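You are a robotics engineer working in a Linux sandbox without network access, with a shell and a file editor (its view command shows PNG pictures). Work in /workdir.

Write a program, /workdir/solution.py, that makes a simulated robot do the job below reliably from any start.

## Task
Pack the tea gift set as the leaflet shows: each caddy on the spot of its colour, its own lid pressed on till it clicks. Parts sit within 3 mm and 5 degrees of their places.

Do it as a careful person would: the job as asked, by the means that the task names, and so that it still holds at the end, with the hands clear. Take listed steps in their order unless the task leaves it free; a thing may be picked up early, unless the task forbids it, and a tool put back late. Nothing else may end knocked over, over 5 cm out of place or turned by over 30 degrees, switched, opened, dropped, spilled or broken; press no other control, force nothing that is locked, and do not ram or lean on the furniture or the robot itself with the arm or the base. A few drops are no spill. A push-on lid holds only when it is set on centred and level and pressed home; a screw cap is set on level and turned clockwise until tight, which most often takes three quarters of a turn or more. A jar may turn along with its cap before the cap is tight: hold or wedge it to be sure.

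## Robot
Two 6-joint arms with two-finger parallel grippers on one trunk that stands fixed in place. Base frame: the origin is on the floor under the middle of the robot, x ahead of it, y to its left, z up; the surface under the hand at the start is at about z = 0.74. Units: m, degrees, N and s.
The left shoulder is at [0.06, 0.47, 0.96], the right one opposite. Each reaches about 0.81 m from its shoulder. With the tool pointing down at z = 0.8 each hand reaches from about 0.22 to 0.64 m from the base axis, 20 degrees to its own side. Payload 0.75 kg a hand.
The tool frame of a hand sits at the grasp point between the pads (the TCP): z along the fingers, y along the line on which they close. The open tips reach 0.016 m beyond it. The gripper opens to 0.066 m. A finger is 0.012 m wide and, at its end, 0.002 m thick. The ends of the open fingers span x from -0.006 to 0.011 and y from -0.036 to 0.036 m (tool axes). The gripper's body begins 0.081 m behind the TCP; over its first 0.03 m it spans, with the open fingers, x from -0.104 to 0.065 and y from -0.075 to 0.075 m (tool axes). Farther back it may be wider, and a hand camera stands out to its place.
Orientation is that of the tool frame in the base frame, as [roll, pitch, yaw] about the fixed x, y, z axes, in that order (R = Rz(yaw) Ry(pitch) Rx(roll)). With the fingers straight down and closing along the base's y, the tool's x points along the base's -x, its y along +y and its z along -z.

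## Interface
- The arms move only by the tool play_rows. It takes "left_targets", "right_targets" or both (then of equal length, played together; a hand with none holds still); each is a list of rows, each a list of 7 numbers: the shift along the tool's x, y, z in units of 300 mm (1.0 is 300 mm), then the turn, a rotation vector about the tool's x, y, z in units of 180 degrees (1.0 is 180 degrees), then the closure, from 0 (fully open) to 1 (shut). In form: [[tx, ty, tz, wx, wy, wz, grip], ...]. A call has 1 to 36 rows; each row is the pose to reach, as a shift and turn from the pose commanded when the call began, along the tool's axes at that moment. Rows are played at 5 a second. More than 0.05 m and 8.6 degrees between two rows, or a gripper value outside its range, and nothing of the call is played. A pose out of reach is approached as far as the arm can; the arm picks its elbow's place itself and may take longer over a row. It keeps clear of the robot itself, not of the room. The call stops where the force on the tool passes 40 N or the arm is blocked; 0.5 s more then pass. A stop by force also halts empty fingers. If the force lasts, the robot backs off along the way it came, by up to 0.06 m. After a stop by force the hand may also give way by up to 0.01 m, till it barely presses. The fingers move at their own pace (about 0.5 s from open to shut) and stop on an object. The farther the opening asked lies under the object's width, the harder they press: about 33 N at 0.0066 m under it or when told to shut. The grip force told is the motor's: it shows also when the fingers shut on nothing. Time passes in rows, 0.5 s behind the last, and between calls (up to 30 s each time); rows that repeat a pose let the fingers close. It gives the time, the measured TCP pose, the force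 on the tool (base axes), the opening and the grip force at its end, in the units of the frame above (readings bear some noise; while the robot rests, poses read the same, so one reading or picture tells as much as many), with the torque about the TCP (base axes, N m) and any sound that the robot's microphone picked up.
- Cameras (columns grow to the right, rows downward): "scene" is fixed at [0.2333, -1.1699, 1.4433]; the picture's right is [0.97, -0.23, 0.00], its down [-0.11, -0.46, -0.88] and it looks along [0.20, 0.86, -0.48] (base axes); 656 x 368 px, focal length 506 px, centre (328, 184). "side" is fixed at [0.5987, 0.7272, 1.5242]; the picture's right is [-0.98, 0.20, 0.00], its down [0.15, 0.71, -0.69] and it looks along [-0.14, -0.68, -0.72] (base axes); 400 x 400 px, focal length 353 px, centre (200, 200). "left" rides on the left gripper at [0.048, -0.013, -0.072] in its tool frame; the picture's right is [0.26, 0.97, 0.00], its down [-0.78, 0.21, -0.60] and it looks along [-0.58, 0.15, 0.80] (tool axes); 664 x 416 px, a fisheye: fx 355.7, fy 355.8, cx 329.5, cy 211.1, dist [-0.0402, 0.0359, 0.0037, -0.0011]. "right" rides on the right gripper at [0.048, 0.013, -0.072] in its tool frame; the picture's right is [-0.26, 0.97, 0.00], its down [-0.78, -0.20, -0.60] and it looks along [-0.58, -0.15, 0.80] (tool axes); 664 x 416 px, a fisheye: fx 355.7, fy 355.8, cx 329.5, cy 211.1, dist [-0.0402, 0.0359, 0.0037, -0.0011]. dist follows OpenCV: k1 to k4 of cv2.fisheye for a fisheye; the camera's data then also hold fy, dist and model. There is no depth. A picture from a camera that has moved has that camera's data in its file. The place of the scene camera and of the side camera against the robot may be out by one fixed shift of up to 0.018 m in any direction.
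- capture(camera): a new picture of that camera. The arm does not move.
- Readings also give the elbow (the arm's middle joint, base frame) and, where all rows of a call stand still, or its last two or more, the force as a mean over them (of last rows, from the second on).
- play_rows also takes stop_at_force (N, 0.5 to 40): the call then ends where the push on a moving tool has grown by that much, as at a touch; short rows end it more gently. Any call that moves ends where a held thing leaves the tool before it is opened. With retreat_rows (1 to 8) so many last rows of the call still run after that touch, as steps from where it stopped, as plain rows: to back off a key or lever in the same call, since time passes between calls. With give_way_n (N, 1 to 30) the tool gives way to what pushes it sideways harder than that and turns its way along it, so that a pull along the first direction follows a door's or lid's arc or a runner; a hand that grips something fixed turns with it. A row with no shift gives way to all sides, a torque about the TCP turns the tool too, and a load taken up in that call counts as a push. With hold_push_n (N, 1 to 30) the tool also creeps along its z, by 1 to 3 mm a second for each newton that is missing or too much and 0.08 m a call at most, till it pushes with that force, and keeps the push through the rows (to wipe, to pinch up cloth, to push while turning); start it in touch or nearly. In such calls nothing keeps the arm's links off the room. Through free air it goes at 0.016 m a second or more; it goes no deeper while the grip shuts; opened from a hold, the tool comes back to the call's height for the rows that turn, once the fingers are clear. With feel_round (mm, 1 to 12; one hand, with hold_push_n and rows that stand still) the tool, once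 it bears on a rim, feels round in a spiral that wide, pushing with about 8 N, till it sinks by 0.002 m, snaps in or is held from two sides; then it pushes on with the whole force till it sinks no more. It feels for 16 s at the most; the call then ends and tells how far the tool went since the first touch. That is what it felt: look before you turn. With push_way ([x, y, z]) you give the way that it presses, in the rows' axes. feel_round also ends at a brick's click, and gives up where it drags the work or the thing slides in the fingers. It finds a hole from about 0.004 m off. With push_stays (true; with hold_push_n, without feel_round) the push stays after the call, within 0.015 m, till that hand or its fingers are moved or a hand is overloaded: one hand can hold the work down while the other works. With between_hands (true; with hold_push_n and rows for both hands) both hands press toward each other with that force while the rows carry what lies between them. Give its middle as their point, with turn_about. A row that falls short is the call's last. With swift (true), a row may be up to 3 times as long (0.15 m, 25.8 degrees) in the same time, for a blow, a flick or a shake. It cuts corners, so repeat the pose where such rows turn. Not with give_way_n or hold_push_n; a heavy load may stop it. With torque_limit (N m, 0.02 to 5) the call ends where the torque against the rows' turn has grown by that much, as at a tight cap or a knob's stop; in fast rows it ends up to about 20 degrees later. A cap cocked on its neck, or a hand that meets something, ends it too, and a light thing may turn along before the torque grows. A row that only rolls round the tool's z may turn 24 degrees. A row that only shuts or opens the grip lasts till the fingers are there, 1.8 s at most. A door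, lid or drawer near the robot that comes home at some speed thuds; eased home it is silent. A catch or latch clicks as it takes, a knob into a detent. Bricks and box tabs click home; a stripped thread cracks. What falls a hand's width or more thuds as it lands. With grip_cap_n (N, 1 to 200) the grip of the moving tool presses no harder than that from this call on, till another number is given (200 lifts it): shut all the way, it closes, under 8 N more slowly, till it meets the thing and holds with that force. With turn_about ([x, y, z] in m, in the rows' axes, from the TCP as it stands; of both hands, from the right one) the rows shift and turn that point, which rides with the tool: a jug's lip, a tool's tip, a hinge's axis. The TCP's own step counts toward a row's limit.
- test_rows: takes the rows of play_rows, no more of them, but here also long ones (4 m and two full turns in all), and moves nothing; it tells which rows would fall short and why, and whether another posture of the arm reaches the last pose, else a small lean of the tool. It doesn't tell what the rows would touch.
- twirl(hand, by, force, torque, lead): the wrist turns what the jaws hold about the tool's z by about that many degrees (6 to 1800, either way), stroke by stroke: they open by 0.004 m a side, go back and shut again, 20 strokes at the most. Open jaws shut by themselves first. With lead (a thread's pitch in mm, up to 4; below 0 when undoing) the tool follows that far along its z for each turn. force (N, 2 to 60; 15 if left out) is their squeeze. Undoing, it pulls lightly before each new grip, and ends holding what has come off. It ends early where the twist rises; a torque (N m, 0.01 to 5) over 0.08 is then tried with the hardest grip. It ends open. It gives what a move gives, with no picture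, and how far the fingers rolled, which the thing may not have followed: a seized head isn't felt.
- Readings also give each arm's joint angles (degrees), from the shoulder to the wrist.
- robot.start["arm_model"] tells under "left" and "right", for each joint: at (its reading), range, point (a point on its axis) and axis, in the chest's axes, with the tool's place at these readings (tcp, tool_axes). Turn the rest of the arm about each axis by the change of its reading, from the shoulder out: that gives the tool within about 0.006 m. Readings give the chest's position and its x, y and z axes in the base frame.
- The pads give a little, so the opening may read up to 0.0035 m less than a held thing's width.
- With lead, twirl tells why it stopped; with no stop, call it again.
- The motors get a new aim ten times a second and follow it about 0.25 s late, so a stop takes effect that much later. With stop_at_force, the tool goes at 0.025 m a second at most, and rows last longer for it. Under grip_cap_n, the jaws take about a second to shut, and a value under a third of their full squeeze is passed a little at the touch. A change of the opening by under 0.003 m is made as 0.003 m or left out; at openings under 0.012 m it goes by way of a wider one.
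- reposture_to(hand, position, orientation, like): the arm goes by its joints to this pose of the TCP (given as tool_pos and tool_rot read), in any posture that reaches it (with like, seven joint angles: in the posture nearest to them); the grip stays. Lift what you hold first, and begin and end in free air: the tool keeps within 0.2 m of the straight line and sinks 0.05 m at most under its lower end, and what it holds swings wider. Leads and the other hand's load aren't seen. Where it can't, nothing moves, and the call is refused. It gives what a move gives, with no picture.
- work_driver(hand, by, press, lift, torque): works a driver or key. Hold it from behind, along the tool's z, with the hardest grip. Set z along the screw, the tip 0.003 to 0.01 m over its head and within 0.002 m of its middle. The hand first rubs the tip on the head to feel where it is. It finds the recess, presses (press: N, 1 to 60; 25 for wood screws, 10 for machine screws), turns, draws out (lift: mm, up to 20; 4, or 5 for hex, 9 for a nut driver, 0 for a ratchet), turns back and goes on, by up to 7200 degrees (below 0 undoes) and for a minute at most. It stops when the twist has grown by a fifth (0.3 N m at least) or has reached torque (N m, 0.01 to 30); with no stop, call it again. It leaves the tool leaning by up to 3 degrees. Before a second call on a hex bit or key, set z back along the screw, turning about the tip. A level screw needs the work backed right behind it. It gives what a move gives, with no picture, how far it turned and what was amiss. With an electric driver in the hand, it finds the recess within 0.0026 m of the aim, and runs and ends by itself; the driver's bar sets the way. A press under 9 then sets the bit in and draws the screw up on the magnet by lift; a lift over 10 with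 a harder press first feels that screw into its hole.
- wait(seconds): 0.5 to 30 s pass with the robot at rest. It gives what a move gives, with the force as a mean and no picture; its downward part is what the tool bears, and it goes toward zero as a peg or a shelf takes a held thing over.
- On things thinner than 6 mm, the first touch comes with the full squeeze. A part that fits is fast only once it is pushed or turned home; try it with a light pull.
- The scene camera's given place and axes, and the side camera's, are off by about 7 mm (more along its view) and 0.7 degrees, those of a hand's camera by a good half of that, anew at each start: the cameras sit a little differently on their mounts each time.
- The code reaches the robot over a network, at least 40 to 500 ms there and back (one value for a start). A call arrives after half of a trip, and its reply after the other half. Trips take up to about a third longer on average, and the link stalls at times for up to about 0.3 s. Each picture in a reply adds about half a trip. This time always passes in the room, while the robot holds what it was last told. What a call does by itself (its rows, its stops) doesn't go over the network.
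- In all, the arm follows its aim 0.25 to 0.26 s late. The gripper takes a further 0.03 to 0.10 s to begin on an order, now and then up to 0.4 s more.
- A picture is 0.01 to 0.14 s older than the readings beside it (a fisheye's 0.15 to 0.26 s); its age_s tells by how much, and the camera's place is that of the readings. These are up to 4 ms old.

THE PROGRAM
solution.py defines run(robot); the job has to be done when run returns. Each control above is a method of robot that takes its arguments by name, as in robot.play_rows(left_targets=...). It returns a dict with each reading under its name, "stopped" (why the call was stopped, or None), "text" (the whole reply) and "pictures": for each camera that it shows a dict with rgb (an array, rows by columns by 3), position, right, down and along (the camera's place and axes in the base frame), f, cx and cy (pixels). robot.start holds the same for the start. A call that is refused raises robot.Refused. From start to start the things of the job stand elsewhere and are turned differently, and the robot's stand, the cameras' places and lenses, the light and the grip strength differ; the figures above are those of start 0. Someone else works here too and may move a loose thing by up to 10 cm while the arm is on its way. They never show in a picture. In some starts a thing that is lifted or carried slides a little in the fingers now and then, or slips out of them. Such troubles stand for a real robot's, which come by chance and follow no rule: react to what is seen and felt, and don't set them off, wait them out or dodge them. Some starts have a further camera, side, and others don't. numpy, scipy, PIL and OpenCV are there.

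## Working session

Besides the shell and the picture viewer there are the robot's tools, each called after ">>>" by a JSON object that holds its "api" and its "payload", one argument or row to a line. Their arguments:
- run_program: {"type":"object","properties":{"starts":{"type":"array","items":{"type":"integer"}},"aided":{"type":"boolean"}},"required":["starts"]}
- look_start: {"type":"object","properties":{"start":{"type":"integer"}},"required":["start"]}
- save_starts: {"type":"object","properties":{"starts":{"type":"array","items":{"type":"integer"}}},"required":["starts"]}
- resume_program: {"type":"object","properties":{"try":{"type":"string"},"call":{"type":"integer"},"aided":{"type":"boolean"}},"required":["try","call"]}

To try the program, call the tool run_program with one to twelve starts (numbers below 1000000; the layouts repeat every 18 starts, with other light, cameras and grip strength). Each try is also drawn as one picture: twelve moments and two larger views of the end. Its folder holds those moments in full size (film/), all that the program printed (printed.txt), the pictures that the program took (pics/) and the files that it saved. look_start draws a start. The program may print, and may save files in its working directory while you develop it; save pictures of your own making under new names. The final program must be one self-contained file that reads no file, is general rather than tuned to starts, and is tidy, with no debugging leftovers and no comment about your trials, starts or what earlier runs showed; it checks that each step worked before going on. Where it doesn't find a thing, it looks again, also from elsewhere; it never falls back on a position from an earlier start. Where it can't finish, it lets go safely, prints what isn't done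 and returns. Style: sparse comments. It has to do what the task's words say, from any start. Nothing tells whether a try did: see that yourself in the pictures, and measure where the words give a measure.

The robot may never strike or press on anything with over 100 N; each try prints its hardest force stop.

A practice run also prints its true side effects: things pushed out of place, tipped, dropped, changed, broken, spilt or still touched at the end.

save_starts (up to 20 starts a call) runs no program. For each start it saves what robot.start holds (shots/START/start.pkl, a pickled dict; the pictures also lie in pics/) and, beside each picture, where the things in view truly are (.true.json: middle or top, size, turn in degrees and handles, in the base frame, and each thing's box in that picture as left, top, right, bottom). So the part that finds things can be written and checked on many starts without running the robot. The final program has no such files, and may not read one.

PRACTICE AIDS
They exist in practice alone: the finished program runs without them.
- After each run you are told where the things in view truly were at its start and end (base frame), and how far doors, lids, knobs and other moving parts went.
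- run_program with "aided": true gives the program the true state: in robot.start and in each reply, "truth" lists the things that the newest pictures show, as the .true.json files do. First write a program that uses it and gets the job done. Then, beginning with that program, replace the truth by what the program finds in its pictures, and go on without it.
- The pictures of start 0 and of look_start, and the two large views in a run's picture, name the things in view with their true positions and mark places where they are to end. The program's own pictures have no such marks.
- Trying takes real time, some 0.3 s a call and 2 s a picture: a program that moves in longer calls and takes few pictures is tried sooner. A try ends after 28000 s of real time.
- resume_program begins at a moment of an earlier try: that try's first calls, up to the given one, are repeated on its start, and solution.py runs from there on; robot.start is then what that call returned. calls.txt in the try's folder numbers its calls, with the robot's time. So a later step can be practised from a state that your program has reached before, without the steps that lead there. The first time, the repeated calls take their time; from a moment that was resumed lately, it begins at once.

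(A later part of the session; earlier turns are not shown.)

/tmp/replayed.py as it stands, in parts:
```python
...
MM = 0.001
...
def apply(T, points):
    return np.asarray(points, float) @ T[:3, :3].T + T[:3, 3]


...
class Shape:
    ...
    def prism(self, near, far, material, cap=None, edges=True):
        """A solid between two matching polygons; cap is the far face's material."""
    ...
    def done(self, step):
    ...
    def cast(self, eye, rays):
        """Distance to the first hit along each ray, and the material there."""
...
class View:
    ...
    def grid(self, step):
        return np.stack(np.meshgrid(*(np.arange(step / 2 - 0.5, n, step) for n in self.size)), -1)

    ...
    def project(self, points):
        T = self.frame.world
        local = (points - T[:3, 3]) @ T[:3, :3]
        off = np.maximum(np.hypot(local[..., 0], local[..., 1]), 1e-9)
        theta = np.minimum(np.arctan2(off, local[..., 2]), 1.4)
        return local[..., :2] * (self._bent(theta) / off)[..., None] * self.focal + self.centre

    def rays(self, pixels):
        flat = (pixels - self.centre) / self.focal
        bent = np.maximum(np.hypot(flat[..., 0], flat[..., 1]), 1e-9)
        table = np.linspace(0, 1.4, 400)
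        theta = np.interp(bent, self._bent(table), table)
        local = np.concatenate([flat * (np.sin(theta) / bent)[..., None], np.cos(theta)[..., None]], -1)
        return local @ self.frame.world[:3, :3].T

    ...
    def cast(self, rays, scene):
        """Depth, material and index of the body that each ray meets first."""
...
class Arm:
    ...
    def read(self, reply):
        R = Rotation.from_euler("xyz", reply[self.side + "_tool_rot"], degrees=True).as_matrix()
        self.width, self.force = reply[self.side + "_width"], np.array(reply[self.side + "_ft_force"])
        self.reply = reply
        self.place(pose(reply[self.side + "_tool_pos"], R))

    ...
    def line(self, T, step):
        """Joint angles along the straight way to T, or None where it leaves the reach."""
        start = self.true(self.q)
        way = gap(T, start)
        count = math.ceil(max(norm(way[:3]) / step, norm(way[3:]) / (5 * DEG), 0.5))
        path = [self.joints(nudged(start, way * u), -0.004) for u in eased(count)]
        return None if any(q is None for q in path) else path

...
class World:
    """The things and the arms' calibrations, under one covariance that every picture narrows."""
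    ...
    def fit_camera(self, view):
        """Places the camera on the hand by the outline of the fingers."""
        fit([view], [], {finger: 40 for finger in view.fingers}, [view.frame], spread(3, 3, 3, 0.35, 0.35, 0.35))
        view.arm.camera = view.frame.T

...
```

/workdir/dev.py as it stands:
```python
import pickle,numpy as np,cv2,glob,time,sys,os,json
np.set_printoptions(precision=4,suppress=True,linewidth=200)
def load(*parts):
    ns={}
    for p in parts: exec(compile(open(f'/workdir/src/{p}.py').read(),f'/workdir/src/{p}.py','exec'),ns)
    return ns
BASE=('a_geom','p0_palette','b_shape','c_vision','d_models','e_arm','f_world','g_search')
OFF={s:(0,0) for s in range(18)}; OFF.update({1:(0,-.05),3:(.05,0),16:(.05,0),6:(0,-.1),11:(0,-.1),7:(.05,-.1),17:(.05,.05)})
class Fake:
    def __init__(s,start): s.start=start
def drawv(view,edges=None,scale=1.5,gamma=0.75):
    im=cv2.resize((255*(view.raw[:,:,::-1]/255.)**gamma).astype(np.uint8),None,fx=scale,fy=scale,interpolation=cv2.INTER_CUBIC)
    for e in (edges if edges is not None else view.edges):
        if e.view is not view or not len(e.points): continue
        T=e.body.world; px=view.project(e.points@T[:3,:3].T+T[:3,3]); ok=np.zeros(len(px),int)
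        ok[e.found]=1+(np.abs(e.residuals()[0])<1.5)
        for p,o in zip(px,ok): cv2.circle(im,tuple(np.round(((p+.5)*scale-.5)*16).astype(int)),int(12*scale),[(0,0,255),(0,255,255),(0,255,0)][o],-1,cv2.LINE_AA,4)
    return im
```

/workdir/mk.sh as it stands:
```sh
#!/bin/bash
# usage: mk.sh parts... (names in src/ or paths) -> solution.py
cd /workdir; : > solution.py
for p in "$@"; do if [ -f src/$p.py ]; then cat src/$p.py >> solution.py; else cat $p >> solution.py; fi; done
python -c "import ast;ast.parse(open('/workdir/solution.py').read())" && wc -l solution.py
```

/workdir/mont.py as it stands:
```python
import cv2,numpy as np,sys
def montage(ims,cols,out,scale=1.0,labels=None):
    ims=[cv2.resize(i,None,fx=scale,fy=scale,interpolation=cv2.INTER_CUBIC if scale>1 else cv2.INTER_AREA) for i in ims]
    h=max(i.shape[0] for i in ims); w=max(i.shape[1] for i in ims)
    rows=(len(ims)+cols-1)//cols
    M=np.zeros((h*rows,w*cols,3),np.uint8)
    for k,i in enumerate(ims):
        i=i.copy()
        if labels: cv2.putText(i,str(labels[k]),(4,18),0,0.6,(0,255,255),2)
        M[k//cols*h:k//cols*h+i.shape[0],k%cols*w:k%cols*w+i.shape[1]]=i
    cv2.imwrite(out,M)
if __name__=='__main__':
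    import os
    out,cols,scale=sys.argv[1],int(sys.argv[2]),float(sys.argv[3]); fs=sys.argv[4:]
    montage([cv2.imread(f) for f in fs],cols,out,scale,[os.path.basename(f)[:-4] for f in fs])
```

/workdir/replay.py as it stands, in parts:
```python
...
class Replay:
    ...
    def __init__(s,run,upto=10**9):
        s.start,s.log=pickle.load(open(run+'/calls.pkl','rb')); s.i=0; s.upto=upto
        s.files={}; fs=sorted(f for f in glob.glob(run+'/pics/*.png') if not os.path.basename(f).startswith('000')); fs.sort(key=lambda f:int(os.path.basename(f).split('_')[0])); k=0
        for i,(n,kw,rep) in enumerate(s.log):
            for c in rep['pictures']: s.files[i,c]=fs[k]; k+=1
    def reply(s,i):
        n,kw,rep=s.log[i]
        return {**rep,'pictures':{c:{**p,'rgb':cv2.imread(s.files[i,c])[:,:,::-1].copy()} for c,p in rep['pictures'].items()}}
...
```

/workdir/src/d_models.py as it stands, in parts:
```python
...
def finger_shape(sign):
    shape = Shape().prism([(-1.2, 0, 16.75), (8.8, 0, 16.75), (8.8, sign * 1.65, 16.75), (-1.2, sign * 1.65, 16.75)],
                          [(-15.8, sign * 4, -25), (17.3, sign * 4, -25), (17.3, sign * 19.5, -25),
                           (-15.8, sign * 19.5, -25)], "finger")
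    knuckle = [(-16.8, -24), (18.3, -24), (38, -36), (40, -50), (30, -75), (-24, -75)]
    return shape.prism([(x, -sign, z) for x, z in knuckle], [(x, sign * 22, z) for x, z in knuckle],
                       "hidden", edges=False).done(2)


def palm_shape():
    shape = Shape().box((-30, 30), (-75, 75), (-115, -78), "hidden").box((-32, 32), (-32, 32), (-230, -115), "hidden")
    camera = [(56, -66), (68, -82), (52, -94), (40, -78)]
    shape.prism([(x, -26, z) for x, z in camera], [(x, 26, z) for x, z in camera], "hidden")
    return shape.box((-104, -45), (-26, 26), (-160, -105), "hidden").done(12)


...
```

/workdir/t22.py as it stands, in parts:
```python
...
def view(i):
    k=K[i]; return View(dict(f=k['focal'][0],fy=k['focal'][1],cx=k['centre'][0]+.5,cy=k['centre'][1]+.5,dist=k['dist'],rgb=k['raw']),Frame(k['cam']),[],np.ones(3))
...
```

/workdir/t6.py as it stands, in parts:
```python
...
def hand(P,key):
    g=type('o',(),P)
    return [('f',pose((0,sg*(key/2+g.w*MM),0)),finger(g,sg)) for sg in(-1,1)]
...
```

View /workdir/v/r.png

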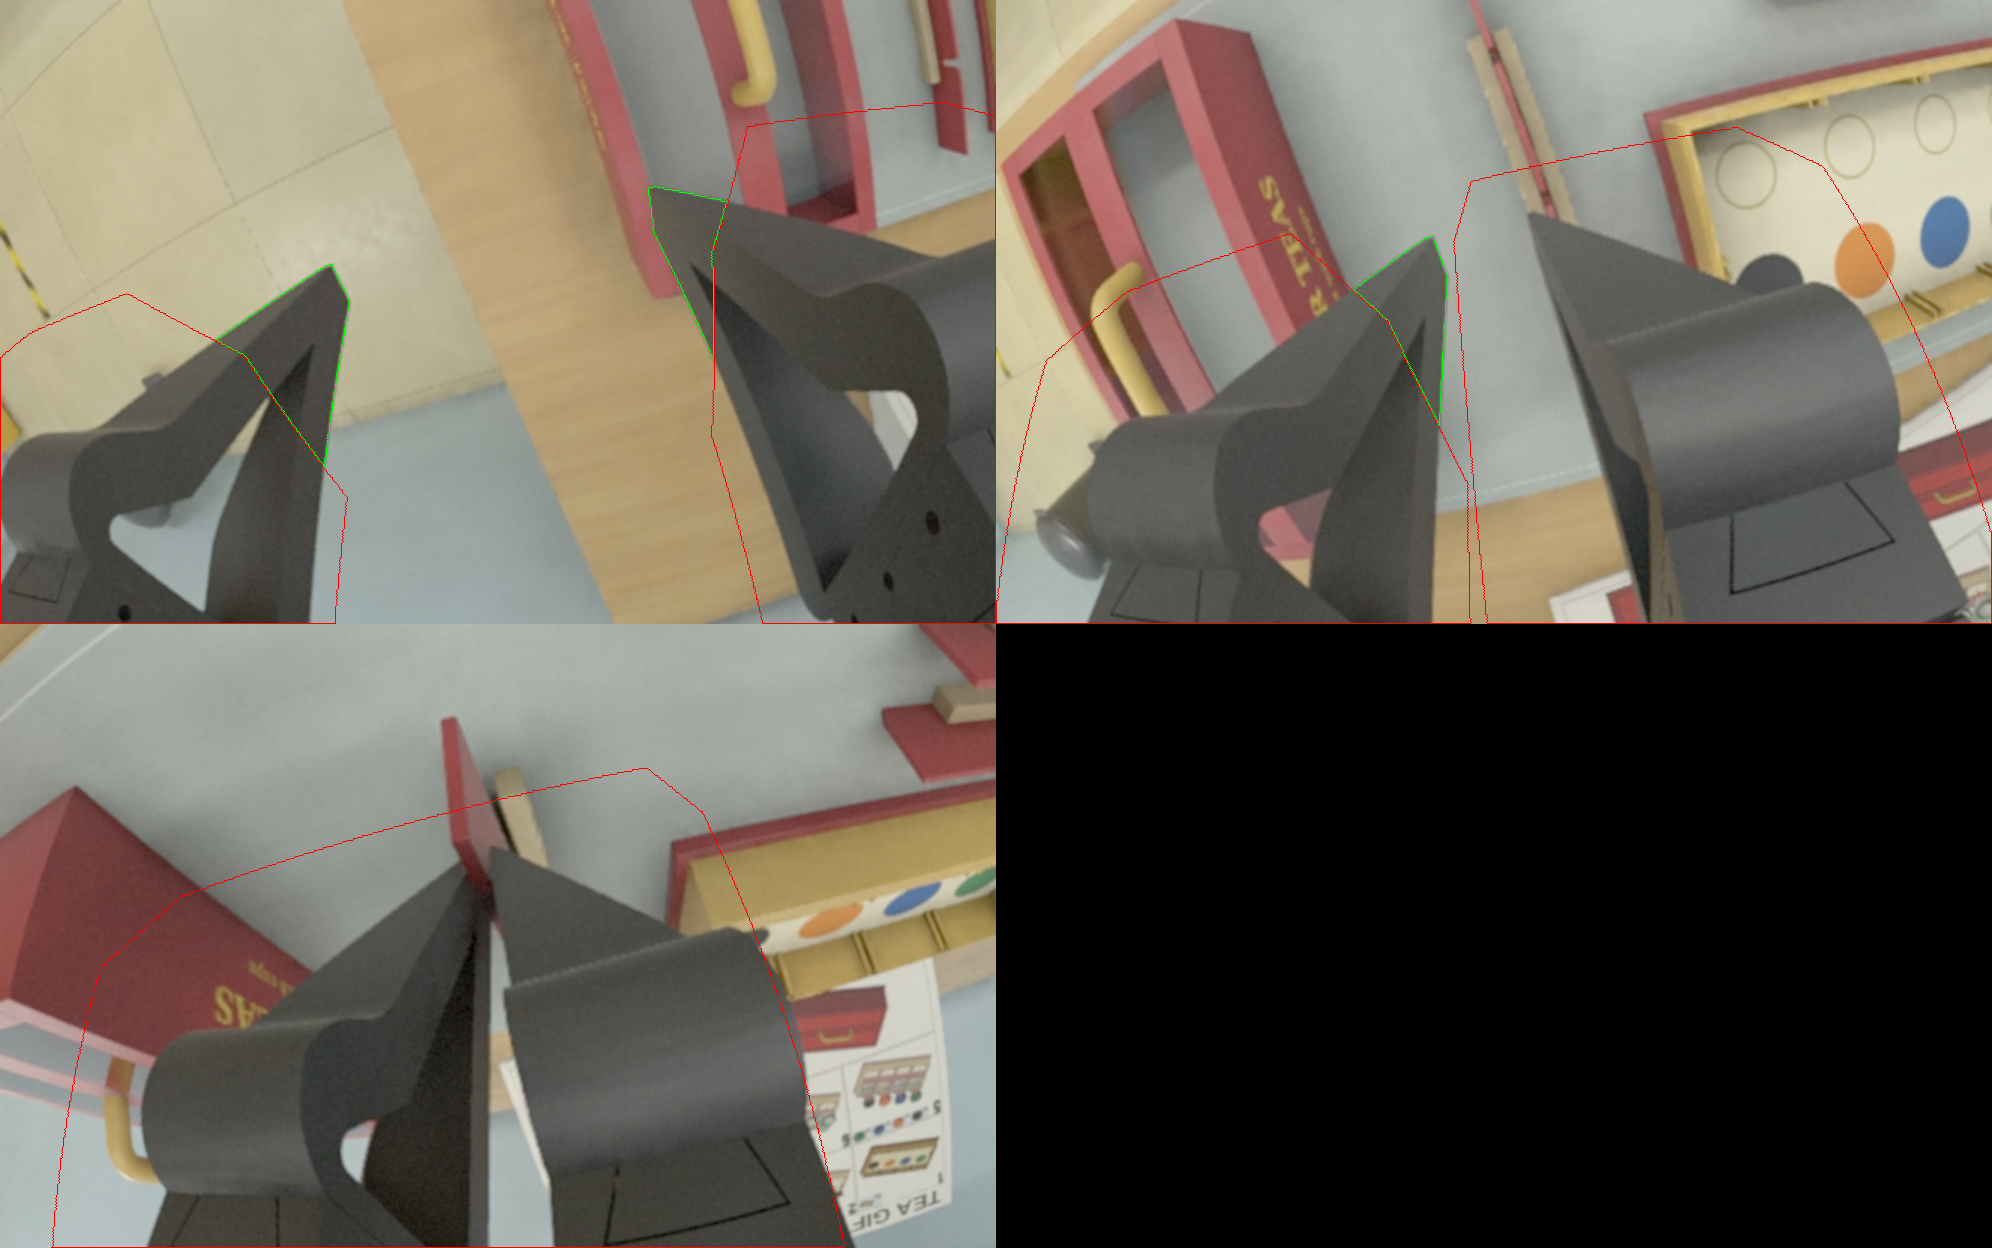

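```bash
cd /workdir && cat > t23.py <<'E'
from dev import *
from replay import Replay
from mont import montage
globals().update(load(*BASE))
R=Replay('runs/011_start36'); w=World(Fake(R.start)); arm=w.arms[1]
w.fit_camera(w.view(arm,R.start['pictures']['right']))
def rect(V,T,o,u,v,ur,vr,s=5):
    U,W=np.meshgrid(np.arange(ur[0],ur[1],1/s),np.arange(vr[1],vr[0],-1/s))
    P=apply(T,(np.array(o)+U[...,None]*np.array(u)+W[...,None]*np.array(v))*MM); px=V.project(P).astype(np.float32)
    im=cv2.remap(V.raw[:,:,::-1],px,None,cv2.INTER_CUBIC); im=(255*(im/255)**.5).astype(np.uint8)
    for a in range(int(ur[0]),int(ur[1]),10):
        x=int((a-ur[0])*s); cv2.line(im,(x,0),(x,999),(0,160,160),1); cv2.putText(im,str(a),(x-8,28),0,.4,(0,255,255))
    for a in range(int(vr[0]),int(vr[1]),10):
        y=int((vr[1]-a)*s); cv2.line(im,(0,y),(999,y),(0,160,160),1); cv2.putText(im,str(a),(16,y+4),0,.4,(0,255,255))
    return im
ims=[]
for i,sg,y in ((42,-1,4),(48,-1,4),(42,1,4),(42,-1,19.5),(48,-1,19.5),(48,1,19.5)):
    arm.read(R.reply(i-2)); v=w.view(arm,R.reply(i-1)['pictures']['right'])
    ims.append(rect(v,arm.hand.T,(0,sg*(arm.width*500+y),0),(1,0,0),(0,0,1),(-40,50),(-80,20)))
montage(ims,3,'v/r.png',1)
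E
python t23.py
```

```text
(no output)
```

View /workdir/v/r.png

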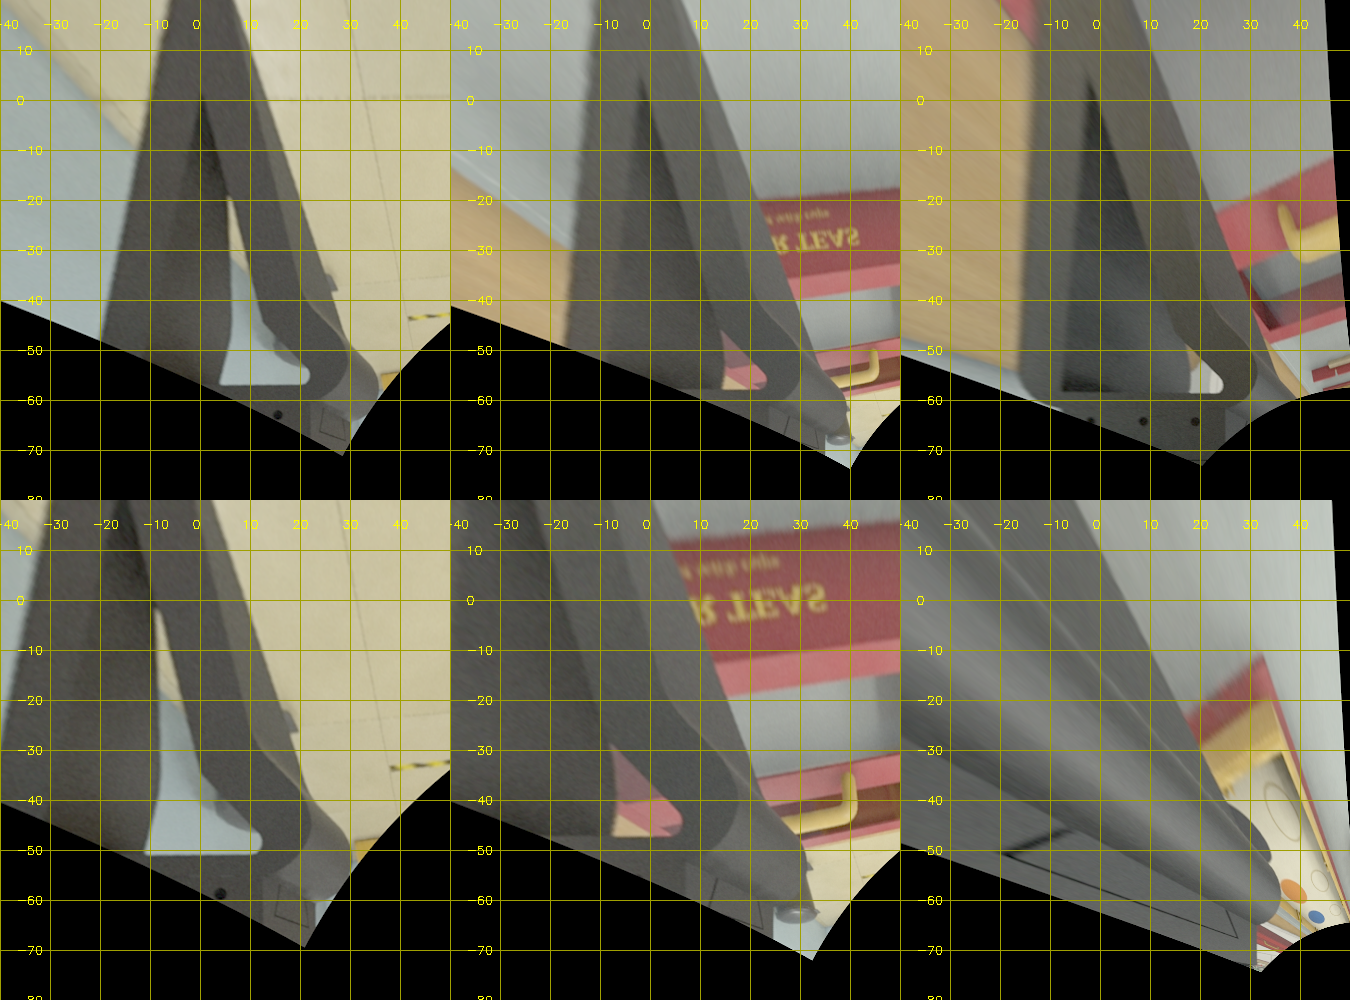

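```bash
cd /workdir && python - <<'E'
s=open('src/d_models.py').read()
a=s.index('    knuckle = [');b=s.index('def palm_shape')
s=s[:a]+'''    near = [(-16.8, 3.5, -24), (17.8, 3.5, -24), (17.8, 20, -24), (-16.8, 20, -24)]
    far = [(-24, 3.5, -75), (31, 3.5, -75), (31, 22, -75), (-24, 22, -75)]
    shape.prism(np.multiply(near, [1, sign, 1]), np.multiply(far, [1, sign, 1]), "hidden", edges=False)
    knuckle = [(20, -39), (27, -44), (31.5, -51), (32, -57), (28, -64), (20, -64)]
    return shape.prism([(x, sign * 3.5, z) for x, z in knuckle], [(x, sign * 21, z) for x, z in knuckle],
                       "hidden", edges=False).done(2)


'''+s[b:]
open('src/d_models.py','w').write(s)
E
cat > t23.py <<'E'
from dev import *
from replay import Replay
from mont import montage
globals().update(load(*BASE))
ims=[]
for run,side,I in (('runs/011_start36',1,(42,48,70)),('runs/011_start54',0,(52,))):
  R=Replay(run); w=World(Fake(R.start)); arm=w.arms[side]
  w.fit_camera(w.view(arm,R.start['pictures'][arm.side]))
  for i in I:
    arm.read(R.reply(i-2)); v=w.view(arm,R.reply(i-1)['pictures'][arm.side])
    g=v.grid(1); d,m,o=v.cast(v.rays(g.reshape(-1,2)),[]); m=m.reshape(g.shape[:2]).astype(np.uint8)
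    im=cv2.resize((255*(v.raw[:,:,::-1]/255.)**.55).astype(np.uint8),None,fx=1.2,fy=1.2)
    for k,c in ((1,(0,0,255)),(2,(0,255,0))):
        cs,_=cv2.findContours(cv2.resize((m==k).astype(np.uint8),None,fx=1.2,fy=1.2),cv2.RETR_LIST,cv2.CHAIN_APPROX_NONE); cv2.drawContours(im,cs,-1,c,1)
    ims.append(im)
montage(ims,2,'v/r.png',1)
E
python t23.py
```

```text
(no output)
```

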